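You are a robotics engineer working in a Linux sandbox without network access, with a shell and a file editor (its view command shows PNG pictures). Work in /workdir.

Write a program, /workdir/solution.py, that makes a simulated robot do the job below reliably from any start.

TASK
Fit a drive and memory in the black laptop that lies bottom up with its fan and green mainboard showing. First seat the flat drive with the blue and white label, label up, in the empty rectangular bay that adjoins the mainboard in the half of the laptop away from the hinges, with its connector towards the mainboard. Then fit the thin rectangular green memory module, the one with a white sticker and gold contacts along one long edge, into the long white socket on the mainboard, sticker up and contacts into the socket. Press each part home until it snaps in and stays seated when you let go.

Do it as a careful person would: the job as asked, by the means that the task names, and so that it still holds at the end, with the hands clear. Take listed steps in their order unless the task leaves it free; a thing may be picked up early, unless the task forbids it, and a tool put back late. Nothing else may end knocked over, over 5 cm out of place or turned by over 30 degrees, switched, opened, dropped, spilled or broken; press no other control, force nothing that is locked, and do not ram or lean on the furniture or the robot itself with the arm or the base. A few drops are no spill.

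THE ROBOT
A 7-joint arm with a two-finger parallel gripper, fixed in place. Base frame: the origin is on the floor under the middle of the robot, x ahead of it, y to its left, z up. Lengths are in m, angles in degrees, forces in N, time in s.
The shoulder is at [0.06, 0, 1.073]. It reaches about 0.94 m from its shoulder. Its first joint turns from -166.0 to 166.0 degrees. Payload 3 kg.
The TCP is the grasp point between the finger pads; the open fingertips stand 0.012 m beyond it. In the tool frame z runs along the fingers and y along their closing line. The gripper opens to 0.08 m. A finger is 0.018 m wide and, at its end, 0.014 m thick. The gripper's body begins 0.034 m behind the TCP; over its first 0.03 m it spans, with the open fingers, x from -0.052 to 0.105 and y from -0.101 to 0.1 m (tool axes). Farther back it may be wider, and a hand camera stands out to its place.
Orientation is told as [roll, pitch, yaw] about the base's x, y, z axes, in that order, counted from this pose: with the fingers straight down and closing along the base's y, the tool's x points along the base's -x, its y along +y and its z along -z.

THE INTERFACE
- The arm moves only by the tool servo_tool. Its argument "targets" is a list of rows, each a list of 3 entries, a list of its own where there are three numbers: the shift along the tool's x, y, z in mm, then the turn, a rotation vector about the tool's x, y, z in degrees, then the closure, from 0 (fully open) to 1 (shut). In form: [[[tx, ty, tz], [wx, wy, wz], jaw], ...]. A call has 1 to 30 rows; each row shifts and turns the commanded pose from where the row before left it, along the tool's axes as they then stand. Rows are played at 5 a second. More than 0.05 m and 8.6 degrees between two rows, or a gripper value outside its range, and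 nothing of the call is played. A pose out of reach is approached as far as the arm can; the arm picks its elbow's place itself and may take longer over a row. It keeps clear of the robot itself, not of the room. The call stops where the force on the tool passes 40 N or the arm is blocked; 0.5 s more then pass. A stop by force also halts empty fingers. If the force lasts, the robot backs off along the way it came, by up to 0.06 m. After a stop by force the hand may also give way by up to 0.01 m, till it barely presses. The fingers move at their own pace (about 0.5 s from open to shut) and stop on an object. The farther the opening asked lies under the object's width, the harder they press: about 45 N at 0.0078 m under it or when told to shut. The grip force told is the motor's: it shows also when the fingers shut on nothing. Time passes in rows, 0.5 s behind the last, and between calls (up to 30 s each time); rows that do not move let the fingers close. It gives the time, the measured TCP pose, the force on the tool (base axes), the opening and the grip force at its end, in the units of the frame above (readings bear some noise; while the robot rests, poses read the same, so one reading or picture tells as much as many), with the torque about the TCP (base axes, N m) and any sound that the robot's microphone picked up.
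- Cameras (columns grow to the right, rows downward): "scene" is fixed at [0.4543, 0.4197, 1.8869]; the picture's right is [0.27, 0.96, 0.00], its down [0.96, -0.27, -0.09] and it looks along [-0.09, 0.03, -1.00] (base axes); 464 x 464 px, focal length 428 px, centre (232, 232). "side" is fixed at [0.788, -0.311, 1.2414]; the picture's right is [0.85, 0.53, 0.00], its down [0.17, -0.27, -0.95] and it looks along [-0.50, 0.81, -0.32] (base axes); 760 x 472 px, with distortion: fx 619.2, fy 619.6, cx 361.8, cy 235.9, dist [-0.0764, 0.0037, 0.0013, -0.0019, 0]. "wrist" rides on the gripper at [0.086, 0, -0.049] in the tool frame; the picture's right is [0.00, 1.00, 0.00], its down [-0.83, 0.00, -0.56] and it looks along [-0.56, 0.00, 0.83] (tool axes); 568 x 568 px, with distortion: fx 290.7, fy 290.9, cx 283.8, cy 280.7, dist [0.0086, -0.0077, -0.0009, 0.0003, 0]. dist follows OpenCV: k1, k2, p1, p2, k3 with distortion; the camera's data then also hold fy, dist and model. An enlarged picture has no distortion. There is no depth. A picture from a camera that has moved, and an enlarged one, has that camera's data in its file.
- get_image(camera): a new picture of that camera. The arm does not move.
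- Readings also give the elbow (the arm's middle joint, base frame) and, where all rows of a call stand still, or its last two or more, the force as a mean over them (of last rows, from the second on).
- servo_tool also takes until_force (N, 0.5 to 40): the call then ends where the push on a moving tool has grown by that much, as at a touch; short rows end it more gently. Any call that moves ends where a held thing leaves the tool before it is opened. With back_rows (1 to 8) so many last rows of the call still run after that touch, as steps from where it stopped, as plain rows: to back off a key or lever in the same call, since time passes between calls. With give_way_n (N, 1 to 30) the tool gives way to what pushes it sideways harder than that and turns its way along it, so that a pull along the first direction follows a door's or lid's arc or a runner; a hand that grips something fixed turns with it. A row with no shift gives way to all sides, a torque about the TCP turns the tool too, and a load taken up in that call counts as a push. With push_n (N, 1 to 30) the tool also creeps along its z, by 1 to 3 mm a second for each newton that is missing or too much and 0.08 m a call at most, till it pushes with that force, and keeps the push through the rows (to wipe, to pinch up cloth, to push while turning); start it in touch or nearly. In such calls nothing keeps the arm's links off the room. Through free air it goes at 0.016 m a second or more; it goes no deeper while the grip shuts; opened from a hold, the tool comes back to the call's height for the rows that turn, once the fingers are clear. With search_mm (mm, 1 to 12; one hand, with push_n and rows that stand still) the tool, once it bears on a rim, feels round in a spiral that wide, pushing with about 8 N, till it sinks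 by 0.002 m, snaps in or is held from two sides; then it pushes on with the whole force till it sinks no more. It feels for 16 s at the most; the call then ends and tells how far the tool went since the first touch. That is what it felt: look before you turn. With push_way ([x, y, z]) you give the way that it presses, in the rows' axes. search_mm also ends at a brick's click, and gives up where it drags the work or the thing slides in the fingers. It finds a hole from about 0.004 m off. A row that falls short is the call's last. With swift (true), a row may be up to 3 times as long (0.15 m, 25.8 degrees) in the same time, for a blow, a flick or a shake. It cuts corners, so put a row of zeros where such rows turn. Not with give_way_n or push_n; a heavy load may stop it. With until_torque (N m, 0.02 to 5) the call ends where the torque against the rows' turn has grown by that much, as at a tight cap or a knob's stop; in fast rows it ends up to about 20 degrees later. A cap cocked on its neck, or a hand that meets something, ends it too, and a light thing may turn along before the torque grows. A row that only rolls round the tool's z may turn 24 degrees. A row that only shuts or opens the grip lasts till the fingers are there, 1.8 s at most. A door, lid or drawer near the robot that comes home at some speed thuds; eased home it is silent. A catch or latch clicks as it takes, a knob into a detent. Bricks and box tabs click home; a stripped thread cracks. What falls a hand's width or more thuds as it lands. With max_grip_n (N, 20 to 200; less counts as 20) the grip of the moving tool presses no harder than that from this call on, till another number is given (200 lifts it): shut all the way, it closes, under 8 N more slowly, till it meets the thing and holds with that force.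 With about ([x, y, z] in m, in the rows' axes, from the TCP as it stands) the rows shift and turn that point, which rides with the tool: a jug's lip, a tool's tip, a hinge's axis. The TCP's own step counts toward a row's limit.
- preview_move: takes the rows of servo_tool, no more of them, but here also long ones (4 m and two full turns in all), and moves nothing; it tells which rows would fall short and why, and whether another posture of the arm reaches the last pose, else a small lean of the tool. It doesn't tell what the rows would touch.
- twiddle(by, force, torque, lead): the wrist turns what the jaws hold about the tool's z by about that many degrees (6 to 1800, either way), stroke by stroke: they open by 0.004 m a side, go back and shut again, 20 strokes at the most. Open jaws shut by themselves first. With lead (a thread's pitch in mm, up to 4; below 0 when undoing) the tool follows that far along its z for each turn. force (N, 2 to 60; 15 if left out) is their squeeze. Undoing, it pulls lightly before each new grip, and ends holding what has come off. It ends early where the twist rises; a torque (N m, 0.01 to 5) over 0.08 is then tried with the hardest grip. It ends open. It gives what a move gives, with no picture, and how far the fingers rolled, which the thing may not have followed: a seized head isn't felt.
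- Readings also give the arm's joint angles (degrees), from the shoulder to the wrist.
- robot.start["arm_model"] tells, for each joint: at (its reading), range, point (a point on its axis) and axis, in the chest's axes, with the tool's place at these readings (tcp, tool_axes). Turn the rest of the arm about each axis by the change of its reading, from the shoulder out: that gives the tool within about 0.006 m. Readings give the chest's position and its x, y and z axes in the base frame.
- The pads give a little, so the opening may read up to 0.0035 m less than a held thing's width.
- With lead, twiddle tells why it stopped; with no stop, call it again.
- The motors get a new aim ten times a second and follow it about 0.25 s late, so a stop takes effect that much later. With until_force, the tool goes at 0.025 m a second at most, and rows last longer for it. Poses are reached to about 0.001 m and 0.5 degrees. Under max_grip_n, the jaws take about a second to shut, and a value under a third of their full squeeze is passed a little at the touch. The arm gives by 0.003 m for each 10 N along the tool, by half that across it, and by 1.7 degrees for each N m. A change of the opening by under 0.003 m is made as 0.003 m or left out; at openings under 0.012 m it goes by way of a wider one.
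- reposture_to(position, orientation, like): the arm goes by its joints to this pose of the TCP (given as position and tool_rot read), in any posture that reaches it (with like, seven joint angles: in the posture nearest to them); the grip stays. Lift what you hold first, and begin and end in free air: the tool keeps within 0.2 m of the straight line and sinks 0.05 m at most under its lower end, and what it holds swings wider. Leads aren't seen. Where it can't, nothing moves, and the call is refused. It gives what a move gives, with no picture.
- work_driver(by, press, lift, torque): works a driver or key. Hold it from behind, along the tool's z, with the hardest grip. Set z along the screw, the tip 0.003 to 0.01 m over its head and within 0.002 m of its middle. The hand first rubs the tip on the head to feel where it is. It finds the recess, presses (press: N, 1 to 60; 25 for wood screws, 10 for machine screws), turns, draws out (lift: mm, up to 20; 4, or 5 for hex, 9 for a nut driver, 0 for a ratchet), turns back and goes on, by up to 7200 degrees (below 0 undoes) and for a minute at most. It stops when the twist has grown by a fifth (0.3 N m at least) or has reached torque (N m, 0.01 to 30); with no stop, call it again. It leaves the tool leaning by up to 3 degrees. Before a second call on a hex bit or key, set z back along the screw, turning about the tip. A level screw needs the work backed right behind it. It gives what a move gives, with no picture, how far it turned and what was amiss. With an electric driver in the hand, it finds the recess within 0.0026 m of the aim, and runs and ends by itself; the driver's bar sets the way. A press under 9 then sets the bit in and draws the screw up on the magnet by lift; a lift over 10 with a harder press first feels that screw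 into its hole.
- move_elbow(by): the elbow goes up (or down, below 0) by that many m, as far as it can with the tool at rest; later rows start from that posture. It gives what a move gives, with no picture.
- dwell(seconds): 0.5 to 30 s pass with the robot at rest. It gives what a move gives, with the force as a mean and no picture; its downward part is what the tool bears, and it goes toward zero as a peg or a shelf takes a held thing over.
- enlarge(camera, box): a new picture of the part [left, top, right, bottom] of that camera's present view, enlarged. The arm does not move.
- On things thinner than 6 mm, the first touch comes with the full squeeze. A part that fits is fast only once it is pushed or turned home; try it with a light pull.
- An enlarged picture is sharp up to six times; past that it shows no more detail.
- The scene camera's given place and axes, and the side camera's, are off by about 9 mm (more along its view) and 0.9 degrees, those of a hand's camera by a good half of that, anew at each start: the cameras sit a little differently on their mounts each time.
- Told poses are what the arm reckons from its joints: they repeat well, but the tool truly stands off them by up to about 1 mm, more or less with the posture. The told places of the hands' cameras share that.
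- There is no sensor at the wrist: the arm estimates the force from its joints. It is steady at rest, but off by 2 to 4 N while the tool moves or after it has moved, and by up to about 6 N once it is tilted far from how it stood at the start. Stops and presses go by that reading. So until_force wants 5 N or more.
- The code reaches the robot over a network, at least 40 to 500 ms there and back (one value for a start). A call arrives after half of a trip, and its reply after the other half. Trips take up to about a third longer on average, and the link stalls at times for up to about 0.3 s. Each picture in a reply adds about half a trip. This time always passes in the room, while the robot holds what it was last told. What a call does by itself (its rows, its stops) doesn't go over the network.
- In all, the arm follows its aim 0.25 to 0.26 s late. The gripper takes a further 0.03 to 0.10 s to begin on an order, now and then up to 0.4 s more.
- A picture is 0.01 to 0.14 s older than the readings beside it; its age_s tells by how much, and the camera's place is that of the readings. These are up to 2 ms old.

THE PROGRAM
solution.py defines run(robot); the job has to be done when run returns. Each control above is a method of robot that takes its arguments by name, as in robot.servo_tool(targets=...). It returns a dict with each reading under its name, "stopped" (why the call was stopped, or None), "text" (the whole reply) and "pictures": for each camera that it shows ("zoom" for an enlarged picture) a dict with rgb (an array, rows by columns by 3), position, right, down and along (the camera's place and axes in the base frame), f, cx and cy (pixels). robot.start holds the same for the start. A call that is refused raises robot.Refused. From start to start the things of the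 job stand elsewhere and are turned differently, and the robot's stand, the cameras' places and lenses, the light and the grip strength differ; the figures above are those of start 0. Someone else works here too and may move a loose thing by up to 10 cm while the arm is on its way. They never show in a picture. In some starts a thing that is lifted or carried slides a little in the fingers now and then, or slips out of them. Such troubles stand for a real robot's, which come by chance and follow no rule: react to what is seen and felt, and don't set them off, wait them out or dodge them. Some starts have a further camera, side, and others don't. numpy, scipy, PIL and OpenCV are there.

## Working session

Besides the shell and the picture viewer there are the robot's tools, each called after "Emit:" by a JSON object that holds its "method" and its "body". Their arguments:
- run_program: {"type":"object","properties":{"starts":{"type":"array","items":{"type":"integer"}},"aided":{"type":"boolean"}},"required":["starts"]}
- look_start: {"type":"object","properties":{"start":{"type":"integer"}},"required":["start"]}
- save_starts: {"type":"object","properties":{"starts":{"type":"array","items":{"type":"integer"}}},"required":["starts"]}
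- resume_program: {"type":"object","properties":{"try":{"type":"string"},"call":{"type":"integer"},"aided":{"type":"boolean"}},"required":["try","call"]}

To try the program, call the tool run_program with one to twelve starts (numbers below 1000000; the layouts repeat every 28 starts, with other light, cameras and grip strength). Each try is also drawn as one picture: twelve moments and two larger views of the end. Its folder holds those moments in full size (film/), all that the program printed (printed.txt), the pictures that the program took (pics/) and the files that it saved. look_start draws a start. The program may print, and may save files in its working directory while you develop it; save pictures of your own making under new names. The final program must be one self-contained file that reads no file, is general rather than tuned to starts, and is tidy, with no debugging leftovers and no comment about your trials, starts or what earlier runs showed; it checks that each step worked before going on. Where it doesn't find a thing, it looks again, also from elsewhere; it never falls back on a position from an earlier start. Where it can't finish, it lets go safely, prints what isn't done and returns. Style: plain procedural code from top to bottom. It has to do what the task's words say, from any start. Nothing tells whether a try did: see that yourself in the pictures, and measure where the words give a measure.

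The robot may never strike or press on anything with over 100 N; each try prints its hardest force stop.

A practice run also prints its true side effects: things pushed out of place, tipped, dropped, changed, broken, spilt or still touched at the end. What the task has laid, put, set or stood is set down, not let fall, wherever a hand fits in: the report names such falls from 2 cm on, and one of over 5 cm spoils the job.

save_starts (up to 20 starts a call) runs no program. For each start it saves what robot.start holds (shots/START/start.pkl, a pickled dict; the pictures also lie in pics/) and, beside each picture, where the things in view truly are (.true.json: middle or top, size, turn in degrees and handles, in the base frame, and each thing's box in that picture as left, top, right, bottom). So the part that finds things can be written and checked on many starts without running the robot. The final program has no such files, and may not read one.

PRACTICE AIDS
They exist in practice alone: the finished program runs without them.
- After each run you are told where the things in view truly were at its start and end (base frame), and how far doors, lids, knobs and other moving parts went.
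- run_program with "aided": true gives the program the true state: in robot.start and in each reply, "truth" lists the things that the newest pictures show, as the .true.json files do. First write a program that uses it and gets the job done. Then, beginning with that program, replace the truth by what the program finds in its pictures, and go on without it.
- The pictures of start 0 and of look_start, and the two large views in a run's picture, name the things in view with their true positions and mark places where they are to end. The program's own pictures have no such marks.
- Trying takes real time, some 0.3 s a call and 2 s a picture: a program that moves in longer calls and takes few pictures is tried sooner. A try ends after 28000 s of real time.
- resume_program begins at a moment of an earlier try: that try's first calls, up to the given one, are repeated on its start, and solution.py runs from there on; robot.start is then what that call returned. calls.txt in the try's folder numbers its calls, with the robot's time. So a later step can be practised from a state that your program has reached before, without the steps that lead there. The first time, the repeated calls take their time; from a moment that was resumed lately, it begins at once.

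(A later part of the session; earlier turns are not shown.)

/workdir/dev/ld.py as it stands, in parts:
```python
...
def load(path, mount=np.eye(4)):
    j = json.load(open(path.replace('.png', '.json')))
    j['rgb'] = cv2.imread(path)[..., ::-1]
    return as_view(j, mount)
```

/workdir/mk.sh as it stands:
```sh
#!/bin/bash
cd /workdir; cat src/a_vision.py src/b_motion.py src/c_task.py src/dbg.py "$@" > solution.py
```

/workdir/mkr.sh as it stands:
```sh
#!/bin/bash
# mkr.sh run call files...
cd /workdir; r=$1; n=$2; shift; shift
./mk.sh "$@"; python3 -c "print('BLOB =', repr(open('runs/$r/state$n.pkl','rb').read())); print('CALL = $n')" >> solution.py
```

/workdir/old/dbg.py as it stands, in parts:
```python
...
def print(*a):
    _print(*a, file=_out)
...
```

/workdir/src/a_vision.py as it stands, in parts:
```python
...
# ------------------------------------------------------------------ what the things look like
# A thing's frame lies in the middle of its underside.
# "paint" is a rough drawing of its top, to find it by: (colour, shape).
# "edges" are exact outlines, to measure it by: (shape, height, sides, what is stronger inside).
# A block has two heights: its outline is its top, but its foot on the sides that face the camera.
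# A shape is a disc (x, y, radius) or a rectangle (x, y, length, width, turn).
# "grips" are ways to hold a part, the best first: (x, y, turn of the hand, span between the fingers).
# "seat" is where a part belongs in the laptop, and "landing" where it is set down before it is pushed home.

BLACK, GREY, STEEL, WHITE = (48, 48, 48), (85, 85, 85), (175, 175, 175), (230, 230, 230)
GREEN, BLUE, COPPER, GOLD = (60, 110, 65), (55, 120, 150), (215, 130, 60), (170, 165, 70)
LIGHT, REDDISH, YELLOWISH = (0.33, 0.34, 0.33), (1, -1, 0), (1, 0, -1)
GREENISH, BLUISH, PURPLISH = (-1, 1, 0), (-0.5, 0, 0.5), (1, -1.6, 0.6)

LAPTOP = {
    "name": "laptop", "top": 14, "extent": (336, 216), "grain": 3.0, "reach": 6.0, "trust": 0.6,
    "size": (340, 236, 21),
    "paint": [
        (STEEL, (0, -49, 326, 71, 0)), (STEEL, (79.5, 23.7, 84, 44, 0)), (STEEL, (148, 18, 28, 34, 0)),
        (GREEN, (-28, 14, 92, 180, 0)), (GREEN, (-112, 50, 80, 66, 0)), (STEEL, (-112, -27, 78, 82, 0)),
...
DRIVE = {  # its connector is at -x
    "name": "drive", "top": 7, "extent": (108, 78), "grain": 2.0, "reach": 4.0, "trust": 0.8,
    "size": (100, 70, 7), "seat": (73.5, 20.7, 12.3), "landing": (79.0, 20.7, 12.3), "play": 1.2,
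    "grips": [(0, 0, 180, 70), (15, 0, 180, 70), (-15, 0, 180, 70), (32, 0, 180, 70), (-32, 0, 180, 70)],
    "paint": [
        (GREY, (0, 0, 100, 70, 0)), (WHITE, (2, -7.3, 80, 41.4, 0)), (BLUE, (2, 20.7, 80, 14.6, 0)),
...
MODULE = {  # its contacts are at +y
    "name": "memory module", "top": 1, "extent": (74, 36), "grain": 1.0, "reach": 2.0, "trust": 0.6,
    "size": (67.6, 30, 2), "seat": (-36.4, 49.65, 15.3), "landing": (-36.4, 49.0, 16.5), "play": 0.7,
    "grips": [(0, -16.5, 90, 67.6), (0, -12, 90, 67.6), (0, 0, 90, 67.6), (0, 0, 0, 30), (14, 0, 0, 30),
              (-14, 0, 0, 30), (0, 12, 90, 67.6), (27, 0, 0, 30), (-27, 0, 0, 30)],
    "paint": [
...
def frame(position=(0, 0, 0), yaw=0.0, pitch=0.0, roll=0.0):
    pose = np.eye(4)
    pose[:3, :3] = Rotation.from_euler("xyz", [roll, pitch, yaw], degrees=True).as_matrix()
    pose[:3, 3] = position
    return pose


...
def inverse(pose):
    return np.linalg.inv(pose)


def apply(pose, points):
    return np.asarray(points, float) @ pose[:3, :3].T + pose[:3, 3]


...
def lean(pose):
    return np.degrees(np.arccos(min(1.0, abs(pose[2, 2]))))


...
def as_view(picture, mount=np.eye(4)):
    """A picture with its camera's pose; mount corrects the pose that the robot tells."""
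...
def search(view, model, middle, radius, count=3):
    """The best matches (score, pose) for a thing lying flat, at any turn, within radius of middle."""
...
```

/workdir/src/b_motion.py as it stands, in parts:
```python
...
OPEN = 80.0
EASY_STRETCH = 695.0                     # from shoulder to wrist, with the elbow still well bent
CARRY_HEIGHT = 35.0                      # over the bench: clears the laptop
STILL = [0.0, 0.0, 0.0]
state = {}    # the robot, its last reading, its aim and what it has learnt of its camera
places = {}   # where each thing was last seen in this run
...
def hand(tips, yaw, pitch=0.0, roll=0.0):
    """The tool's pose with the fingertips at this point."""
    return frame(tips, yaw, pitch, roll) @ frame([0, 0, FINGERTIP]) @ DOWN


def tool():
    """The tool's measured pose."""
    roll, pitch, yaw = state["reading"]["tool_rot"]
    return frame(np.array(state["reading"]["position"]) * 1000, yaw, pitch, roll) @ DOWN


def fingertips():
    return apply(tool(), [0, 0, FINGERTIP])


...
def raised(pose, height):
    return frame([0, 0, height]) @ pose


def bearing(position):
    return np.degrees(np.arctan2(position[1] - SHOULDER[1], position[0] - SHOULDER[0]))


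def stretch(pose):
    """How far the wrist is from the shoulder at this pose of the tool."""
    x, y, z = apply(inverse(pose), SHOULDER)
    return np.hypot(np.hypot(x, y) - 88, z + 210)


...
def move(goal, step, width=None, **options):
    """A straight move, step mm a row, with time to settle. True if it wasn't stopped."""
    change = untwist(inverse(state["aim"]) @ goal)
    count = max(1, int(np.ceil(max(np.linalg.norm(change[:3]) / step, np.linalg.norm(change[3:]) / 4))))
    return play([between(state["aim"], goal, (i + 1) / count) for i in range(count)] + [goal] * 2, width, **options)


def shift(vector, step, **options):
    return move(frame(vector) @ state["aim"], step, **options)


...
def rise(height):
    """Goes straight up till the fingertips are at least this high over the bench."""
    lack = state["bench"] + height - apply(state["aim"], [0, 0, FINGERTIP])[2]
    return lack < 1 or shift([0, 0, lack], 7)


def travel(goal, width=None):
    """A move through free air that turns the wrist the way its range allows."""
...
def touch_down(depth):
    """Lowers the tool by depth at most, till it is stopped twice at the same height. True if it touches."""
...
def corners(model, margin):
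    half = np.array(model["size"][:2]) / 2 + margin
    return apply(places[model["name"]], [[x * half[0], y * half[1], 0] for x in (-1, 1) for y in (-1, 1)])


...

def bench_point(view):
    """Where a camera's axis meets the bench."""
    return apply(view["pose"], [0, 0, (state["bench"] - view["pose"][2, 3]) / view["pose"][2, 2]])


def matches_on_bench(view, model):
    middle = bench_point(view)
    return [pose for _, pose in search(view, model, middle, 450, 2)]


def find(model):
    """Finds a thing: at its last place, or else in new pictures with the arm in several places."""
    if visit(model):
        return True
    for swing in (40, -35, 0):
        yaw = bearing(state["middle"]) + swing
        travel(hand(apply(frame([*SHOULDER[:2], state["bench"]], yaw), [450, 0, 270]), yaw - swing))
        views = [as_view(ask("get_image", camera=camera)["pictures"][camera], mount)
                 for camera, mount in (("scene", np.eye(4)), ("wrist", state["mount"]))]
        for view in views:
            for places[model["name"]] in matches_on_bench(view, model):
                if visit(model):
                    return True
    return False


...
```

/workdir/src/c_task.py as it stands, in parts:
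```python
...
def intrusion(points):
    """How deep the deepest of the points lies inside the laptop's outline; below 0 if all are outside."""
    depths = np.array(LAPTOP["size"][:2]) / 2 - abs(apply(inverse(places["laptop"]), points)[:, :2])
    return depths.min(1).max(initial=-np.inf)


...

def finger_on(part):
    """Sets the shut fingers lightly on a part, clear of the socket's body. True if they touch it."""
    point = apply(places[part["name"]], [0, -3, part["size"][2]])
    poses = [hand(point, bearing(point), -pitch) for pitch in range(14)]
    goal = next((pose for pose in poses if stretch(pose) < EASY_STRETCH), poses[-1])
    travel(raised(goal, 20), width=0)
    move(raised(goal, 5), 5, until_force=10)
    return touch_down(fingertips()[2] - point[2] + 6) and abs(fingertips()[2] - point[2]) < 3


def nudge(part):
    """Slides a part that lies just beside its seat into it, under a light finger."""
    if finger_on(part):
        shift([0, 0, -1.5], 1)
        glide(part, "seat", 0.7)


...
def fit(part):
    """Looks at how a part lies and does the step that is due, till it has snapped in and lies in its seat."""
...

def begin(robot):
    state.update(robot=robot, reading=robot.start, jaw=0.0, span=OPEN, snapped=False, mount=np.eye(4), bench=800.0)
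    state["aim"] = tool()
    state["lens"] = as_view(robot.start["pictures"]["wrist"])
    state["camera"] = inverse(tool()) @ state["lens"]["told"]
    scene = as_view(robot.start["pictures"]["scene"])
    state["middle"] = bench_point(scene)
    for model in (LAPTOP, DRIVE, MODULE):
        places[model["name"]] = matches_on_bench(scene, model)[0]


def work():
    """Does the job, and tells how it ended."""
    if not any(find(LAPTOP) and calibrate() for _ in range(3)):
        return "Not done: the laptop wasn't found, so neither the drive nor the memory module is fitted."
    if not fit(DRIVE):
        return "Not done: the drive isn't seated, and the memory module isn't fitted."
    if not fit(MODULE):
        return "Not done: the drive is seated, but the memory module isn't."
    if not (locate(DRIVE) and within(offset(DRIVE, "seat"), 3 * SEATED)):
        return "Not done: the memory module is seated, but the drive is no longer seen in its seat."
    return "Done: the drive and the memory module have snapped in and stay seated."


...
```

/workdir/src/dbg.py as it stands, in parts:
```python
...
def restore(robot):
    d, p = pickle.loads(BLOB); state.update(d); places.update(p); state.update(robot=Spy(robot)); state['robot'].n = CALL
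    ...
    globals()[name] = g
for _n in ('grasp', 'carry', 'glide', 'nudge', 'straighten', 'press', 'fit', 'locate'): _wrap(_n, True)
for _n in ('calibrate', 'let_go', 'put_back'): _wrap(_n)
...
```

View /tmp/m.png

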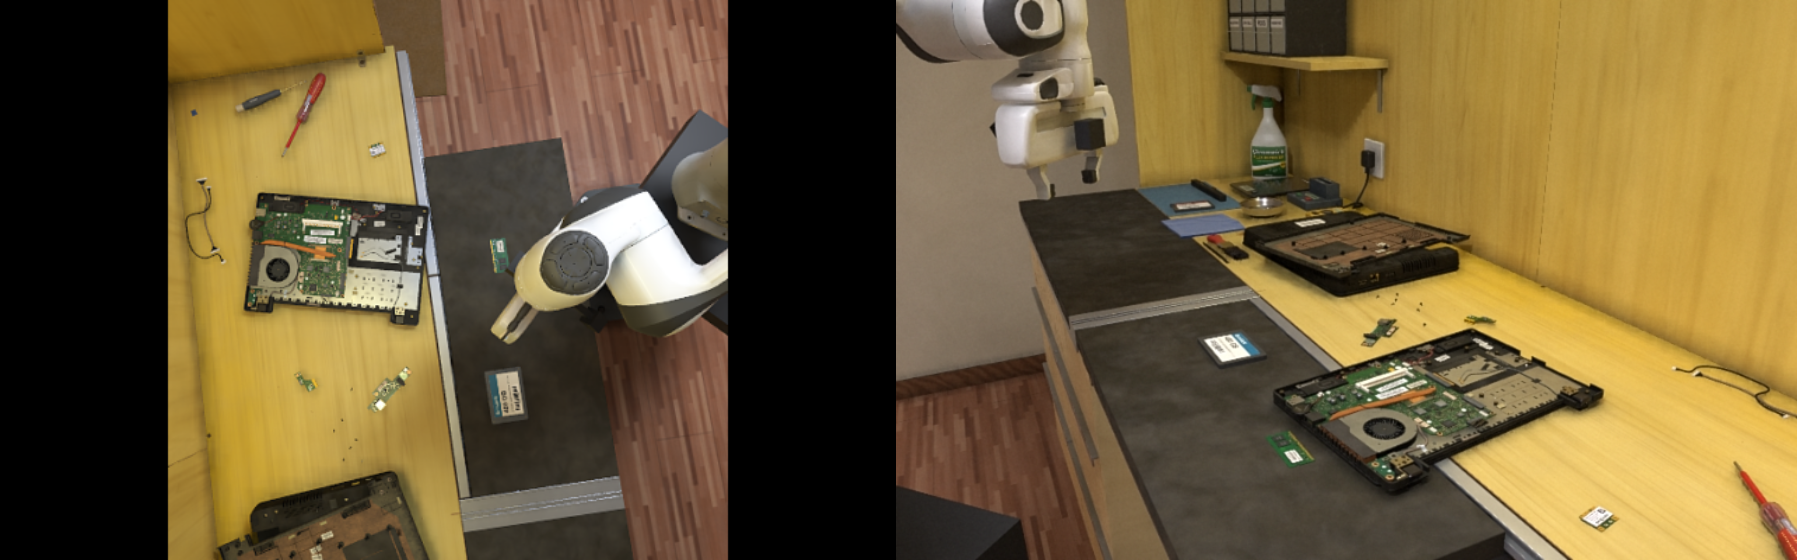

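```bash
cd /workdir && cat > dev/scores.py <<'E'
import pickle, json, glob, sys, numpy as np
from multiprocessing import Pool
exec(open('src/a_vision.py').read()); exec(open('src/b_motion.py').read())
state['bench']=800.
def one(s):
    cv2.setNumThreads(1)
    st=pickle.load(open('shots/%d/start.pkl'%s,'rb'))
    tr=json.load(open(glob.glob('shots/%d/pics/*scene*.true.json'%s)[0]))
    v=as_view(st['pictures']['scene']); mid=bench_point(v)
    out='%2d mid u%.0f v%.0f '%(s,(mid[0]+mid[1])*.7071,(mid[0]-mid[1])*.7071)
    things=tr if isinstance(tr,list) else tr.get('things',tr)
    for m,key in ((LAPTOP,'opened laptop'),(DRIVE,'480 GB'),(MODULE,'8 GB mem')):
        t=[np.array(x['middle'])*1000 for x in things if key in x['name']]
        out+='| '+m['name'][:3]
        for sc,p in search(v,m,mid,450,2):
            ok=t and np.linalg.norm(t[0][:2]-p[:2,3])<40
            out+=' %s%.2f(r%.0f%s)'%('T' if ok else 'f',sc,np.linalg.norm(p[:2,3]-mid[:2]),'' if ok else ' %.0f,%.0f'%((p[0,3]+p[1,3])*.7071,(p[0,3]-p[1,3])*.7071))
    return out
if __name__=='__main__':
    print('\n'.join(Pool(4).map(one,range(40))))
E
python3 dev/scores.py
```

```text
multiprocessing.pool.RemoteTraceback: 
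"""
Traceback (most recent call last):
  File "/workdir/dev/scores.py", line 13, in one
    t=[np.array(x['middle'])*1000 for x in things if key in x['name']]
                ~^^^^^^^^^^
KeyError: 'middle'
"""

The above exception was the direct cause of the following exception:

Traceback (most recent call last):
  File "/workdir/dev/scores.py", line 20, in <module>
    print('\n'.join(Pool(4).map(one,range(40))))
                    ~~~~~~~~~~~^^^^^^^^^^^^^^^
KeyError: 'middle'
```

```bash
cd /workdir && head -c 500 shots/0/pics/*scene*.true.json; echo; sed -i "s/x\['middle'\]/next(x[k] for k in ('middle','position','centre','top') if k in x)/" dev/scores.py; python3 dev/scores.py 2>&1 | tail -42
```

```text
{"time_s": 0.0, "things": [{"name": "opened laptop", "centre": [0.578, 0.507, 0.814], "size": [0.34, 0.236, 0.014], "yaw": -162.0, "tilt": 0, "foot_top_z": [0.807, 0.821], "box": [203, 239, 357, 408]}, {"name": "480 GB drive", "centre": [0.184, 0.566, 0.803], "size": [0.1, 0.07, 0.007], "yaw": -45.0, "tilt": 0, "foot_top_z": [0.8, 0.807], "box": [238, 143, 280, 189]}]}
 0 mid u569 v-64 | lap T0.68(r249) f0.30(r448 323,311)| dri T0.94(r186) f0.61(r177 693,63)| mem f0.85(r102 511,20) f0.59(r186 661,98)
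 1 mid u488 v-18 | lap T0.67(r317) f0.31(r433 85,139)| dri T0.93(r295) f0.62(r233 719,7)| mem f0.74(r20 484,-38) f0.60(r221 697,54)
 2 mid u567 v-34 | lap T0.67(r191) f0.30(r278 485,232)| dri T0.93(r188) f0.60(r254 820,-7)| mem T0.73(r84) f0.60(r259 825,-55)
 3 mid u485 v-0 | lap T0.55(r201) f0.33(r449 136,283)| dri T0.93(r300) f0.62(r173 641,-73)| mem T0.78(r28) f0.60(r132 594,-74)
 4 mid u589 v-138 | lap T0.71(r208) f0.32(r393 241,-321)| dri T0.94(r162) f0.59(r144 728,-104)| mem T0.84(r108) f0.60(r97 682,-114)
 5 mid u480 v12 | lap T0.70(r251) f0.31(r409 324,-366)| dri T0.94(r228) f0.59(r306 748,160)| mem T0.82(r50) f0.59(r356 796,178)
 6 mid u546 v-56 | lap T0.72(r272) f0.33(r106 440,-57)| dri T0.94(r280) f0.63(r189 736,-59)| mem T0.86(r6) f0.58(r175 716,-14)
 7 mid u406 v-70 | lap T0.66(r159) f0.31(r324 281,230)| dri T0.94(r251) f0.58(r202 553,69)| mem T0.87(r37) f0.60(r252 593,99)
 8 mid u570 v-87 | lap T0.70(r214) f0.30(r232 705,-276)| dri T0.94(r218) f0.59(r278 818,37)| mem T0.88(r94) f0.61(r288 846,-5)
 9 mid u575 v-74 | lap T0.68(r243) f0.33(r447 168,110)| dri T0.92(r255) f0.60(r161 729,-29)| mem T0.76(r56) f0.58(r142 692,5)
10 mid u495 v-90 | lap T0.68(r249) f0.30(r417 269,-441)| dri f0.95(r184 491,-274) f0.59(r291 748,52)| mem T0.88(r92) f0.60(r280 758,5)
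11 mid u496 v-114 | lap T0.64(r261) f0.31(r215 282,-131)| dri T0.90(r210) f0.58(r325 812,-40)| mem f0.59(r336 830,-84) T0.58(r65)
12 mid u546 v-129 | lap T0.60(r209) f0.28(r174 642,-274)| dri f0.94(r150 488,-267) f0.58(r276 787,4)| mem T0.88(r160) f0.59(r289 819,-35)
13 mid u528 v-74 | lap T0.74(r233) f0.31(r406 355,293)| dri T0.93(r184) f0.59(r187 616,90)| mem T0.85(r82) f0.58(r244 586,163)
14 mid u474 v77 | lap T0.71(r228) f0.31(r184 381,236)| dri T0.93(r302) f0.61(r144 618,74)| mem T0.76(r32) f0.59(r127 594,119)
15 mid u508 v-24 | lap T0.70(r199) f0.30(r450 311,380)| dri f0.94(r301 528,-324) f0.62(r118 626,-22)| mem T0.91(r32) T0.57(r16)
16 mid u569 v2 | lap T0.69(r195) f0.31(r448 321,-372)| dri T0.93(r206) f0.59(r127 692,33)| mem T0.86(r71) f0.59(r78 643,26)
17 mid u476 v27 | lap T0.63(r299) f0.29(r355 702,-247)| dri f0.93(r305 548,-269) f0.60(r382 858,43)| mem T0.82(r49) f0.60(r417 893,9)
18 mid u455 v-26 | lap T0.72(r210) f0.32(r191 309,-150)| dri T0.93(r266) f0.62(r290 742,18)| mem T0.82(r20) f0.60(r312 767,-26)
19 mid u594 v-6 | lap T0.68(r222) f0.33(r442 173,-141)| dri T0.93(r277) f0.62(r158 725,82)| mem T0.81(r51) f0.59(r171 702,126)
20 mid u578 v15 | lap T0.72(r260) f0.32(r438 150,108)| dri f0.95(r279 604,-263) f0.61(r264 836,-40)| mem T0.85(r11) f0.59(r233 796,-66)
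21 mid u592 v-80 | lap T0.66(r229) f0.31(r410 532,-485)| dri T0.94(r215) f0.61(r246 724,129)| mem T0.88(r180) f0.61(r292 739,173)
22 mid u496 v-43 | lap T0.67(r234) f0.31(r143 389,52)| dri f0.94(r231 542,-269) f0.59(r224 719,-64)| mem T0.85(r44) f0.59(r187 677,-89)
23 mid u477 v-56 | lap T0.70(r225) f0.31(r417 892,-20)| dri T0.93(r202) f0.59(r292 722,103)| mem T0.81(r75) f0.60(r341 770,118)
24 mid u467 v-1 | lap T0.65(r255) f0.34(r175 382,-154)| dri f0.62(r194 636,95) f0.58(r230 238,-21)| mem f0.60(r218 630,144) T0.58(r92)
25 mid u575 v-65 | lap T0.69(r183) f0.31(r234 470,144)| dri f0.95(r266 571,-331) f0.58(r248 822,-40)| mem T0.85(r34) f0.61(r260 834,-87)
26 mid u598 v-102 | lap T0.68(r222) f0.32(r178 441,-186)| dri f0.59(r248 813,22) f0.58(r104 499,-71)| mem T0.66(r136) f0.60(r232 818,-28)
27 mid u484 v73 | lap T0.68(r243) f0.32(r227 327,237)| dri T0.92(r309) f0.61(r281 411,-199)| mem T0.78(r34) f0.60(r344 828,63)
28 mid u488 v59 | lap T0.70(r262) f0.31(r142 347,49)| dri f0.93(r336 504,-277) f0.59(r177 664,37)| mem T0.63(r61) f0.58(r143 631,76)
29 mid u500 v-25 | lap T0.70(r324) f0.33(r147 375,52)| dri T0.92(r289) f0.63(r240 738,9)| mem T0.80(r14) f0.58(r231 718,52)
30 mid u514 v17 | lap T0.66(r255) f0.30(r82 433,33)| dri T0.94(r271) f0.59(r330 841,-25)| mem T0.87(r49) f0.59(r350 853,-70)
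31 mid u552 v-79 | lap T0.68(r180) f0.32(r438 318,-449)| dri T0.87(r195) f0.58(r108 655,-49)| mem T0.81(r89) f0.58(r61 606,-52)
32 mid u531 v-106 | lap T0.68(r227) f0.34(r355 287,152)| dri T0.94(r209) f0.58(r180 711,-113)| mem T0.81(r63) f0.60(r133 663,-122)
33 mid u461 v15 | lap T0.65(r281) f0.32(r343 234,272)| dri T0.93(r242) f0.60(r335 763,161)| mem T0.87(r31) f0.60(r386 812,174)
34 mid u614 v-133 | lap T0.72(r205) f0.32(r368 300,-325)| dri T0.92(r204) f0.60(r134 727,-60)| mem T0.83(r106) f0.59(r150 706,-15)
35 mid u516 v-187 | lap T0.65(r172) f0.30(r304 241,-318)| dri T0.93(r137) f0.59(r251 583,55)| mem f0.87(r141 462,-57) f0.60(r292 624,84)
36 mid u480 v-32 | lap T0.66(r265) f0.30(r77 403,-30)| dri f0.93(r278 538,-304) f0.60(r172 342,-134)| mem T0.84(r32) f0.59(r366 846,-20)
37 mid u496 v1 | lap f0.66(r323 818,28) f0.31(r446 445,444)| dri T0.93(r298) f0.64(r237 733,11)| mem T0.80(r34) f0.60(r207 699,44)
38 mid u430 v9 | lap T0.69(r231) f0.34(r449 -11,99)| dri T0.93(r272) f0.59(r293 718,64)| mem f0.83(r2 432,9) f0.60(r301 730,18)
39 mid u500 v-49 | lap T0.66(r238) f0.30(r226 369,135)| dri f0.94(r271 472,-319) f0.59(r312 812,-38)| mem T0.82(r54) f0.59(r330 829,-80)
```

```bash
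cd /workdir && python3 - <<'E'
s=open('src/a_vision.py').read()
old=s[s.index("# A thing's frame lies"):s.index("BLACK, GREY")]
new='''# A thing's frame lies in the middle of its underside.
# A shape is a disc (x, y, radius) or a rectangle (x, y, length, width, turn).
# "paint" is a rough drawing, to find the thing by: (colour, shape). It lies at the height "top", spans "extent"
#   and has cells of the size "grain"; in a wide view it has to match by "likeness".
# "edges" are exact outlines, to measure it by: (shape, height, sides, what is stronger inside). They are looked for
#   up to "reach" aside, and the share "trust" of them has to fit.
#   A block has two heights: its outline is its top, but its foot on the sides that face the camera.
# "grips" are ways to hold a part, the best first: (x, y, turn of the hand, span between the fingers).
# "seat" is where a part belongs in the laptop, "landing" where it is set down before it is slid in,
#   and "play" how far off its seat it may be when it is pressed.

'''
s=s.replace(old,new)
s=s.replace('''"name": "laptop", "top": 14, "extent": (336, 216), "grain": 3.0, "reach": 6.0, "trust": 0.6,
    "size": (340, 236, 21),''','''"name": "laptop", "size": (340, 236, 21),
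    "top": 14, "extent": (336, 216), "grain": 3.0, "likeness": 0.45, "reach": 6.0, "trust": 0.6,''')
s=s.replace('''"name": "drive", "top": 7, "extent": (108, 78), "grain": 2.0, "reach": 4.0, "trust": 0.8,
    "size": (100, 70, 7), "seat"''','''"name": "drive", "size": (100, 70, 7),
    "top": 7, "extent": (108, 78), "grain": 2.0, "likeness": 0.68, "reach": 4.0, "trust": 0.8,
    "seat"''')
s=s.replace('''"name": "memory module", "top": 1, "extent": (74, 36), "grain": 1.0, "reach": 2.0, "trust": 0.6,
    "size": (67.6, 30, 2), "seat"''','''"name": "memory module", "size": (67.6, 30, 2),
    "top": 1, "extent": (74, 36), "grain": 1.0, "likeness": 0.63, "reach": 2.0, "trust": 0.6,
    "seat"''')
open('src/a_vision.py','w').write(s)
s=open('src/b_motion.py').read()
old=s[s.index('def bench_point(view):'):s.index('def find(model):')]
new='''def matches_on_bench(view, model):
    """The places in a wide view that look like a thing, the likeliest first."""
    return [pose for score, pose in search(view, model, state["middle"], 450, 2) if score > model["likeness"]]


'''
open('src/b_motion.py','w').write(s.replace(old,new))
s=open('src/c_task.py').read()
old=s[s.index('def begin(robot):'):s.index('def work():')]
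new='''def begin(robot):
    """Takes a first guess at each thing's place from the scene picture; a hidden thing is sought in its middle."""
    state.update(robot=robot, reading=robot.start, jaw=0.0, span=OPEN, snapped=False, mount=np.eye(4), bench=BENCH)
    state["aim"] = tool()
    state["lens"] = as_view(robot.start["pictures"]["wrist"])
    state["camera"] = inverse(tool()) @ state["lens"]["told"]
    scene = as_view(robot.start["pictures"]["scene"])
    state["middle"] = apply(scene["pose"], [0, 0, (BENCH - scene["pose"][2, 3]) / scene["pose"][2, 2]])
    for model in (LAPTOP, DRIVE, MODULE):
        places[model["name"]] = (matches_on_bench(scene, model) or [frame(state["middle"])])[0]


'''
open('src/c_task.py','w').write(s.replace(old,new))
s=open('src/b_motion.py').read()
s=s.replace('''CARRY_HEIGHT = 35.0 ''','''BENCH = 800.0                            # the bench's rough height, till it is measured
CARRY_HEIGHT = 35.0 ''')
open('src/b_motion.py','w').write(s)
E
grep -c likeness src/a_vision.py; grep -n bench_point src/*.py
cat > src/exp8.py <<'E'

def run(robot):
    restore(robot)
    print('fit', fit(MODULE))
    rise(150)
E
./mkr.sh 026_start12 179 src/exp8.py; ls runs/026_start12/state179.pkl
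```

```text
4
runs/026_start12/state179.pkl
```

Emit:
{"method": "resume_program", "body": {"try": "026_start12", "call": 179, "aided": true}}

```text
start 12: the program ran to its end; ended at 460 s after 60 calls; force stops 0; side effects: memory module tipped; picture: runs/028_start12/film.png
truly, at the start (base frame, m): opened laptop middle [0.5, 0.492, 0.814], turned 28.0 degrees; 8 GB memory module middle [0.318, 0.318, 0.801], turned -45.0 degrees; wireless card middle [0.643, 0.293, 0.801], turned -33.0 degrees; cooling fan middle [0.416, 0.411, 0.814], turned to -0.0 degrees (shut 0.0, open 360.0); clock battery middle [0.33, 0.461, 0.819], turned 28.0 degrees; clock battery lead middle [0.349, 0.485, 0.818]; laptop lid middle [0.496, 0.499, 0.803], turned to -0.0 degrees (shut 0.0, open 135.0); red tester screwdriver middle [0.805, 0.327, 0.811], turned -78.0 degrees
truly, at the end (base frame, m): opened laptop middle [0.5, 0.492, 0.814], turned 28.0 degrees; clock battery middle [0.331, 0.462, 0.819], turned 28.0 degrees; clock battery lead middle [0.349, 0.485, 0.818]; 8 GB memory module middle [0.341, 0.355, 0.801], turned -18.0 degrees; clock battery plug middle [0.355, 0.501, 0.816], turned 28.0 degrees; cooling fan middle [0.416, 0.411, 0.814], turned to -0.0 degrees (shut 0.0, open 360.0); laptop lid middle [0.496, 0.499, 0.803], turned to -0.0 degrees (shut 0.0, open 135.0); usb board middle [0.338, 0.657, 0.803], turned 174.0 degrees; 480 GB drive middle [0.556, 0.544, 0.815], turned 28.0 degrees; black aerial lead middle [0.587, 0.538, 0.811]; grey aerial lead middle [0.587, 0.544, 0.811]
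truly, parts that move: cooling fan turns from 0 (shut) to 360 (open) degrees: -0 at the start, -0 to -0 on the way, -0 at the end; laptop lid turns from 0 (shut) to 135 (open) degrees: -0 at the start, -0 to -0 on the way, -0 at the end
fit False
```

```bash
cd /workdir && cut -c1-190 runs/028_start12/log.txt | head -90
```

```text
> fit memory module @179
> locate memory module @179
 #180 t344 [-164.3  -26.2  113.7] [0.0, -0.1, 76.7] F [ 2.1 -0.2 -0.1] w74.3 g0 q4 138 q7 -22  
see memory #181 q0.96 n1 [-144.35  -93.77   -1.11    6.57  -21.26  -40.7 ] z 813.5 moved 0.4
see laptop #181 q0.85 n1 [-0.12 -0.27  0.06 -0.01 -0.01 -0.02]
  offset seat [-144.21  -93.57   -1.16    6.58  -21.25  -40.68]
> grasp memory module @181
grip (0, -16.5, 90, 67.6) yaw 90 lean 0 wt -20 21 stretch 317 551 bench 799.7
 #182 t346 [-195.5  -57.    48.7] [-17.4, -13.1, 78.7] F [ 1.9  0.2 -0.2] w74.3 g0 q4 148 q7 42  
see memory #183 q0.96 n1 [-144.04  -93.31   -1.67    7.89  -21.5   -40.73] z 813.0 moved 0.6
 #184 t348 [-196.   -56.4   28.4] [-17.0, -14.4, 78.7] F [ 2.  -0.   1.1] w76.7 g0 q4 144 q7 57 touch 
 #185 t350 [-196.4  -56.4   28.3] [-16.8, -14.5, 78.7] F [ 2.5 -0.1  0.9] w76.7 g0 q4 144 q7 58 touch 
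 #186 t351 [-196.1  -56.3   28.5] [-17.0, -14.5, 78.9] F [0.3 0.3 1.5] w77.0 g0 q4 144 q7 58  
< grasp FALSE
> locate memory module @186
 #187 t353 [-195.1  -56.5   60.9] [-17.3, -14.5, 78.8] F [ 1.2 -0.4 -0.2] w76.9 g0 q4 149 q7 40  
 #188 t355 [-164.3  -25.5  114.6] [-0.2, -0.2, 75.1] F [ 1.2 -0.4  0.1] w76.9 g0 q4 138 q7 -21  
see memory #189 q0.96 n1 [-144.29  -93.5    -1.28    6.6   -21.07  -40.63] z 813.4 moved 0.5
see laptop #189 q0.85 n1 [-0.14  0.02 -0.11 -0.08  0.04 -0.05]
  offset seat [-144.13  -93.68   -1.34    6.7   -21.07  -40.6 ]
> grasp memory module @189
grip (0, -12, 90, 67.6) yaw 90 lean 0 wt -21 20 stretch 320 553 bench 799.7
 #190 t358 [-192.3  -53.3   50.7] [-17.4, -12.9, 78.8] F [2.2 0.7 0.3] w76.9 g0 q4 147 q7 39  
see memory #191 q0.96 n1 [-143.66  -93.74   -1.61    8.02  -21.28  -40.5 ] z 813.1 moved 0.5
 #192 t360 [-192.4  -53.6   28.5] [-16.7, -14.6, 78.5] F [1.1 0.3 2. ] w76.9 g0 q4 143 q7 56 touch 
 #193 t361 [-192.5  -53.5   28.5] [-16.7, -14.6, 78.5] F [1.7 0.  2.5] w76.7 g0 q4 143 q7 57 touch 
 #194 t362 [-192.6  -53.5   28.5] [-16.8, -14.6, 78.5] F [1.8 0.2 2.2] w76.7 g0 q4 143 q7 57  
< grasp FALSE
> locate memory module @194
 #195 t364 [-192.4  -53.9   60.3] [-16.9, -14.6, 78.5] F [ 1.9  0.2 -1.4] w76.9 g0 q4 148 q7 39  
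 #196 t367 [-163.6  -26.8  113.1] [0.2, -0.3, 74.6] F [ 1.3 -0.5  0.5] w76.9 g0 q4 138 q7 -22  
see memory #197 q0.96 n1 [-143.83  -93.47   -1.06    6.52  -21.17  -40.67] z 813.7 moved 0.6
see laptop #197 q0.89 n1 [ 0.36  0.27  0.26  0.06 -0.06  0.03]
  offset seat [-144.19  -93.64   -1.08    6.44  -21.13  -40.68]
> grasp memory module @197
grip (0, 0, 0, 30) yaw -0 lean 0 wt -107 -71 stretch 331 559 bench 799.7
 #198 t372 [-184.7  -43.5   52.6] [13.9, -16.8, -15.7] F [ 1.1  0.8 -0.5] w38.8 g0 q4 152 q7 98  
see memory #199 q0.96 n1 [-143.66  -94.01   -1.27    7.48  -20.82  -40.47] z 813.5 moved 0.7
 #200 t374 [-185.1  -44.    29.2] [14.8, -16.1, -16.0] F [2.8 0.9 0. ] w38.8 g0 q4 151 q7 98  
 #201 t378 [-184.5  -43.8   25. ] [15.1, -16.1, -16.1] F [ 0.9 -1.1  4.1] w38.8 g0 q4 151 q7 99  
 #202 t379 [-184.4  -43.5   25.1] [14.8, -16.2, -15.5] F [ 0.6 -1.   5.3] w28.8 g28 q4 151 q7 98  
> carry memory module @202
 #203 t380 [-185.1  -44.    53.3] [14.5, -16.2, -15.4] F [ 1.6  1.  -1.7] w20.9 g0 q4 152 q7 97 STOP stopped in row 6: the held thing left the tool; the commanded pose is now the measured on
< carry FALSE
> let_go @203
 #204 t382 [-185.   -44.2   53.4] [14.5, -16.2, -15.4] F [ 2.   1.2 -1. ] w20.9 g0 q4 152 q7 97  
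 #205 t383 [-185.   -44.2   53.3] [14.5, -16.2, -15.4] F [ 1.9  1.4 -1.2] w23.8 g0 q4 152 q7 97  
 #206 t384 [-185.2  -43.8   61.1] [14.5, -16.2, -15.4] F [ 1.2  1.9 -0.8] w23.8 g0 q4 152 q7 97  
> locate memory module @206
 #207 t386 [-162.1  -60.7  110.4] [0.0, -0.1, -11.7] F [ 1.9 -0.2 -0.6] w23.8 g0 q4 140 q7 58  
see memory #208 q0.94 n2 [-151.3   -93.74   -3.86    5.77  -17.76  -45.99] z 810.9 moved 7.1
see laptop #208 q0.68 n7 [-0.74 -0.28  0.4  -0.22  0.22 -0.01]
  offset seat [-150.6   -93.53   -5.15    6.07  -17.88  -46.01]
> grasp memory module @208
grip (0, 0, 90, 67.6) yaw 90 lean 0 wt -26 19 stretch 333 559 bench 799.7
 #209 t393 [-190.1  -43.6   50.6] [-13.9, -11.7, 73.0] F [ 2.5 -0.3 -1.2] w75.7 g0 q4 150 q7 20  
see memory #210 q0.96 n1 [-150.91  -93.09   -4.78    8.1   -18.62  -45.82] z 811.3 moved 0.7
 #211 t395 [-191.   -43.6   27.8] [-13.6, -14.0, 73.2] F [ 1.4  1.8 -0.5] w75.7 g0 q4 148 q7 30  
 #212 t396 [-191.4  -43.5   25.3] [-13.5, -14.0, 73.2] F [1.4 0.6 1.8] w75.6 g0 q4 148 q7 30 touch 
 #213 t398 [-192.3  -43.7   25.3] [-13.4, -14.0, 73.2] F [ 2.4 -1.4  3.1] w75.5 g0 q4 148 q7 30 touch 
 #214 t400 [-191.5  -43.5   25.5] [-13.5, -14.0, 73.2] F [ 1.6 -0.3  0.5] w75.7 g0 q4 148 q7 30  
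< grasp FALSE
> locate memory module @214
 #215 t402 [-190.7  -43.6   61. ] [-13.6, -14.0, 73.1] F [ 0.5  1.1 -0.4] w75.7 g0 q4 151 q7 22  
 #216 t404 [-169.1  -26.7  112.4] [0.1, 0.0, 69.7] F [-0.1  0.3  0.1] w75.7 g0 q4 138 q7 -18  
see memory #217 q0.96 n1 [-150.75  -93.07   -4.29    6.83  -18.6   -45.97] z 811.8 moved 0.5
see laptop #217 q0.80 n7 [ 0.91  0.22 -0.37  0.17 -0.17  0.03]
  offset seat [-151.64  -93.17   -3.22    6.6   -18.5   -45.97]
> grasp memory module @217
grip (0, 0, 0, 30) yaw -0 lean 0 wt -113 -71 stretch 330 559 bench 799.7
 #218 t410 [-191.2  -43.6   51.5] [13.2, -13.9, -20.4] F [ 1.5 -0.2 -0.2] w38.6 g0 q4 153 q7 89  
see memory #219 q0.96 n1 [-151.58  -93.65   -3.68    7.06  -18.13  -45.8 ] z 811.3 moved 0.7
 #220 t412 [-191.3  -44.1   28.3] [13.5, -13.3, -20.1] F [1.6 1.2 0.2] w38.6 g0 q4 153 q7 88  
 #221 t415 [-191.3  -44.4   24.1] [13.5, -13.3, -20.1] F [1.4 0.4 1.2] w38.6 g0 q4 152 q7 87 touch 
 #222 t416 [-191.3  -44.3   24. ] [13.6, -13.3, -20.1] F [2.1 0.7 0.5] w38.6 g0 q4 153 q7 87 touch 
 #223 t418 [-191.3  -44.3   24. ] [13.6, -13.3, -20.1] F [2.3 0.8 0.4] w38.6 g0 q4 153 q7 87  
 #224 t419 [-191.3  -44.3   23.9] [13.6, -13.3, -20.1] F [1.6 0.4 0. ] w20.7 g0 q4 153 q7 87  
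 #225 t420 [-191.4  -44.4   23.9] [13.6, -13.3, -20.1] F [ 1.   0.7 -0.3] w38.6 g0 q4 153 q7 87  
< grasp FALSE
> locate memory module @225
 #226 t423 [-191.1  -44.2   60.4] [13.6, -13.3, -20.1] F [ 2.1  0.3 -0.6] w38.6 g0 q4 154 q7 88  
 #227 t425 [-169.2  -60.2  112. ] [0.3, -0.1, -14.0] F [ 1.2 -0.4 -1.3] w38.6 g0 q4 141 q7 60  
see memory #228 q0.20 n93 NONE [355.03 364.95 811.32  10.94 -15.53 -18.29]
 #229 t431 [-199.4  -34.2  211.5] [0.0, 0.0, -11.2] F [0.8 0.3 0.2] w38.6 g0 q4 140 q7 69  
see memory #230 q0.36 n93 NONE [355.03 364.95 811.32  10.94 -15.53 -18.29]
 #231 t440 [-509.8  207.   281.5] [-0.2, -0.2, 63.5] F [ 1.  -0.9  0.1] w38.6 g0 q4 136 q7 42  
 #234 t451 [-168.6 -221.8  281.3] [0.0, -0.2, 63.6] F [0.4 0.3 1.4] w38.6 g0 q4 135 q7 -14  
 #237 t460 [-253.5   34.9  281.3] [0.0, -0.2, 63.6] F [ 0.6 -1.3 -0.1] w38.6 g0 q4 135 q7 11  
< locate FALSE
< fit FALSE
```

```bash
cd /workdir && for p in 020 021 022 023 027; do ./brief.py $p; done | grep MEMORY | grep -o 'LOST \[[^]]*\]' | tr '\n' ' '; echo; for p in 020 021 022 023 027; do ./brief.py $p; done | grep DRIVE | grep -o 'LOST \[[^]]*\]' | wc -l
```

```text
LOST [60 14 3.3 -5.0 2.8 50] LOST [183 21 0.9 2.0 -1.9 76] LOST [33 4.2 3.6 4.0 -4.4 28] LOST [286 -11 -15 0 0.1 150] LOST [258 -9.7 -15 0 0.1 171] LOST [224 -6.7 -3.6 -23 6.1 -148] LOST [229 -7.1 -4.4 -20 5.9 -150] LOST [-164 -21 -15 0 0 -107] 
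10
```

```bash
cd /workdir && mkdir -p old/v027 && cp src/[abc]_*.py old/v027/ && python3 - <<'E'
s=open('src/c_task.py').read()
old=s[s.index('def finger_on(part):'):s.index('def nudge(part):')]
new='''def finger_on(part, where=(0, -3)):
    """Sets the shut fingers lightly on a part, as a rule just clear of the socket's body. True if they touch it."""
    point = apply(places[part["name"]], [*where, part["size"][2]])
    uphill = 17 * np.sin(np.radians(lean(places[part["name"]])))
    poses = [hand(point, bearing(point), -pitch) for pitch in range(14)]
    goal = next((pose for pose in poses if stretch(pose) < EASY_STRETCH), poses[-1])
    travel(raised(goal, uphill + 20), width=0)
    move(raised(goal, uphill + 5), 5, until_force=10)
    return touch_down(fingertips()[2] - point[2] + 6) and abs(fingertips()[2] - point[2]) < uphill + 3


def propped_up(part):
    """True if a part stands on the bench and leans on the laptop's wall."""
    return lean(places[part["name"]]) > 10 and corners(part, 0)[:, 2].min() < state["bench"] + 4


def draw_clear(part):
    """Draws a leaning part off the laptop's wall, under a light finger on its foot, till it lies flat."""
    pose = places[part["name"]]
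    foot = apply(inverse(pose), min(corners(part, -5), key=lambda corner: corner[2]))
    if finger_on(part, foot[:2]):
        downhill = pose[:2, 2] / np.linalg.norm(pose[:2, 2])
        shift([*(downhill * (intrusion(corners(part, 0)) + 20)), 0], 2, push_n=8)


'''
s=s.replace(old,new)
s=s.replace('''            nudge(part)
        else:''','''            nudge(part)
        elif loose and part is MODULE and propped_up(part):
            draw_clear(part)
        else:''')
open('src/c_task.py','w').write(s)
s=open('src/dbg.py').read()
open('src/dbg.py','w').write(s.replace("'nudge', ","'nudge', 'draw_clear', "))
E
./mkr.sh 026_start12 179 src/exp8.py
```

```text
(no output)
```

Emit:
{"method": "resume_program", "body": {"try": "026_start12", "call": 179, "aided": true}}

```text
start 12: the program ran to its end; ended at 479 s after 72 calls; force stops 1, the hardest at 40 N; side effects: none; picture: runs/029_start12/film.png
truly, at the start (base frame, m): opened laptop middle [0.5, 0.492, 0.814], turned 28.0 degrees; 8 GB memory module middle [0.318, 0.318, 0.801], turned -45.0 degrees; wireless card middle [0.643, 0.293, 0.801], turned -33.0 degrees; cooling fan middle [0.416, 0.411, 0.814], turned to -0.0 degrees (shut 0.0, open 360.0); clock battery middle [0.33, 0.461, 0.819], turned 28.0 degrees; clock battery lead middle [0.349, 0.485, 0.818]; laptop lid middle [0.496, 0.499, 0.803], turned to -0.0 degrees (shut 0.0, open 135.0); red tester screwdriver middle [0.805, 0.327, 0.811], turned -78.0 degrees
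truly, at the end (base frame, m): opened laptop middle [0.5, 0.492, 0.814], turned 28.0 degrees; 8 GB memory module middle [0.445, 0.518, 0.816], turned 28.0 degrees; laptop lid middle [0.496, 0.499, 0.803], turned to -0.0 degrees (shut 0.0, open 135.0); 480 GB drive middle [0.556, 0.544, 0.815], turned 28.0 degrees; clock battery plug middle [0.355, 0.501, 0.816], turned 28.0 degrees; clock battery lead middle [0.349, 0.485, 0.818]; grey aerial lead middle [0.587, 0.544, 0.811]; black aerial lead middle [0.587, 0.538, 0.811]; cooling fan middle [0.416, 0.411, 0.814], turned to -0.0 degrees (shut 0.0, open 360.0); clock battery middle [0.33, 0.462, 0.819], turned 28.0 degrees; small screw middle [0.394, 0.7, 0.802], turned 85.0 degrees; usb board middle [0.338, 0.657, 0.803], turned 174.0 degrees; power jack board middle [0.474, 0.739, 0.803], turned -113.0 degrees; small screw middle [0.373, 0.757, 0.802], turned 155.0 degrees; small screw middle [0.373, 0.783, 0.802], turned 125.0 degrees; small screw middle [0.327, 0.77, 0.802], turned 15.0 degrees
truly, parts that move: cooling fan turns from 0 (shut) to 360 (open) degrees: -0 at the start, -0 to -0 on the way, -0 at the end; laptop lid turns from 0 (shut) to 135 (open) degrees: -0 at the start, -0 to -0 on the way, -0 at the end
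fit True
```

```bash
cd /workdir && cut -c1-190 runs/029_start12/log.txt | head -50
```

```text
> fit memory module @179
> locate memory module @179
 #180 t344 [-164.4  -26.8  113.7] [0.1, -0.1, 76.7] F [ 1.9 -0.3  0.2] w74.3 g0 q4 138 q7 -22  
see memory #181 q0.96 n1 [-144.14  -93.57   -0.96    6.92  -21.16  -40.6 ] z 813.7 moved 0.4
see laptop #181 q0.85 n1 [ 0.04 -0.12  0.31 -0.07  0.01 -0.06]
  offset seat [-144.14  -93.64   -1.34    6.99  -21.14  -40.56]
> draw_clear memory module @181
 #182 t346 [-207.3  -33.8   43.1] [0.0, 0.1, 53.3] F [ 1.9 -0.7  0.5] w0.0 g26 q4 146 q7 6  
 #183 t348 [-207.5  -33.5   28.7] [0.0, 0.1, 53.3] F [ 1.8 -0.2  0.5] w0.0 g26 q4 146 q7 7  
 #184 t352 [-207.8  -33.3   21.9] [0.0, 0.1, 53.3] F [1.  0.  3.2] w0.0 g26 q4 145 q7 8 touch 
 #185 t353 [-207.5  -33.3   21.9] [0.0, 0.1, 53.3] F [0.9 0.1 2.8] w0.0 g26 q4 145 q7 8 touch 
 #186 t359 [-247.5  -32.    12.3] [0.0, -0.2, 53.3] F [ 6.4 -1.9  7.9] w0.0 g26 q4 152 q7 11  
> locate memory module @186
 #187 t361 [-250.2  -32.1   48.6] [0.0, -0.2, 53.3] F [ 1.5 -0.6 -0.6] w0.0 g26 q4 153 q7 6  
 #188 t363 [-156.9  -34.5  114.6] [-0.2, 0.2, 48.3] F [ 0.5 -0.7 -0.2] w0.0 g26 q4 137 q7 5  
see memory #189 q0.96 n1 [-147.16  -94.39   -2.47    5.67  -19.84  -42.71] z 812.6 moved 3.3
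see laptop #189 q0.80 n7 [-0.29 -0.18 -0.35 -0.07  0.11 -0.01]
  offset seat [-146.88  -94.27   -2.53    5.78  -19.92  -42.71]
> draw_clear memory module @189
 #190 t366 [-209.8  -31.4   42.2] [-0.1, 0.0, 53.4] F [ 1.  -0.7  0.8] w0.0 g26 q4 146 q7 6  
 #191 t368 [-209.7  -32.1   27.8] [-0.1, 0.0, 53.4] F [ 1.1 -0.5  1.2] w0.0 g26 q4 146 q7 8  
 #192 t372 [-209.6  -31.9   21.5] [-0.1, 0.0, 53.4] F [ 0.2 -0.5  2. ] w0.0 g26 q4 146 q7 8 touch 
 #193 t373 [-209.6  -31.9   21.5] [-0.1, 0.0, 53.4] F [-0.3 -0.5  2.1] w0.0 g26 q4 146 q7 8 touch 
 #194 t378 [-246.8  -29.2   12.4] [-0.1, -0.2, 53.4] F [ 7.  -1.9  6.8] w0.0 g26 q4 151 q7 12  
> locate memory module @194
 #195 t380 [-249.5  -28.8   48.6] [-0.1, 0.0, 53.4] F [-0.1 -1.3  0. ] w0.0 g26 q4 153 q7 7  
 #196 t383 [-159.4  -36.5  113. ] [0.0, 0.0, 48.0] F [ 1.4 -0.2 -0.1] w0.0 g26 q4 138 q7 5  
see memory #197 q0.96 n2 [-154.16  -96.1    -4.34    6.1   -17.2   -49.13] z 810.8 moved 7.7
see laptop #197 q0.80 n7 [ 0.2   0.07  0.05 -0.01  0.02  0.02]
  offset seat [-154.38  -96.1    -4.45    6.12  -17.21  -49.15]
> draw_clear memory module @197
 #198 t386 [-216.   -30.6   42.1] [0.0, 0.2, 53.9] F [ 3.  -0.1  0.1] w0.0 g26 q4 147 q7 6  
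 #199 t387 [-216.3  -30.8   26.9] [0.0, 0.1, 53.9] F [0.9 0.1 0.8] w0.0 g26 q4 147 q7 8  
 #200 t391 [-216.   -30.9   20.6] [-0.1, 0.1, 53.9] F [-0.3 -1.3  2. ] w0.0 g26 q4 147 q7 9 touch 
 #201 t393 [-216.   -30.9   20.5] [-0.1, 0.1, 53.9] F [ 0.2 -0.2  2.6] w0.0 g26 q4 146 q7 9 touch 
 #202 t397 [-244.4  -28.6   12.4] [0.0, 0.0, 53.8] F [ 6.  -1.2  8.1] w0.0 g26 q4 151 q7 12  
> locate memory module @202
 #203 t399 [-246.5  -28.    50.9] [0.0, 0.1, 53.9] F [ 1.1 -0.1 -1. ] w0.0 g26 q4 152 q7 6  
 #204 t401 [-167.3  -37.9  111.5] [0.1, 0.1, 49.1] F [ 0.2 -1.  -0.4] w0.0 g26 q4 139 q7 4  
see memory #205 q0.96 n1 [-158.91  -95.86   -5.2     6.14  -16.    -52.03] z 810.0 moved 4.6
see laptop #205 q0.77 n7 [-0.01  0.05  0.04  0.02 -0.02  0.  ]
  offset seat [-158.9   -95.89   -5.15    6.11  -15.99  -52.04]
> draw_clear memory module @205
 #206 t404 [-219.7  -30.1   41.4] [0.2, -0.1, 54.7] F [0.5 0.7 0.9] w0.0 g26 q4 148 q7 5  
 #207 t406 [-219.9  -29.9   26.5] [0.2, -0.1, 54.7] F [ 1.2 -0.2  1.5] w0.0 g26 q4 147 q7 7  
 #208 t410 [-220.   -30.2   20.2] [0.1, -0.1, 54.6] F [0.5 0.7 4. ] w0.0 g26 q4 147 q7 8 touch 
 #209 t411 [-220.   -30.4   20.2] [0.1, -0.1, 54.6] F [0.5 0.4 3.9] w0.0 g26 q4 147 q7 8 touch 
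 #210 t414 [-233.1  -27.7   14.1] [0.0, -0.4, 54.7] F [ 2.1 -0.2  0.6] w9.9 g0 q4 149 q7 10 STOP stopped in row 9: the force on the tool passed its limit at 40 N (the readings are from after
> locate memory module @210
 #211 t416 [-232.9  -28.4   62. ] [0.0, -0.4, 54.7] F [ 1.  -0.5  0.7] w0.0 g0 q4 150 q7 4  {'stops so far': '1, the hardest at 40 N'}
```

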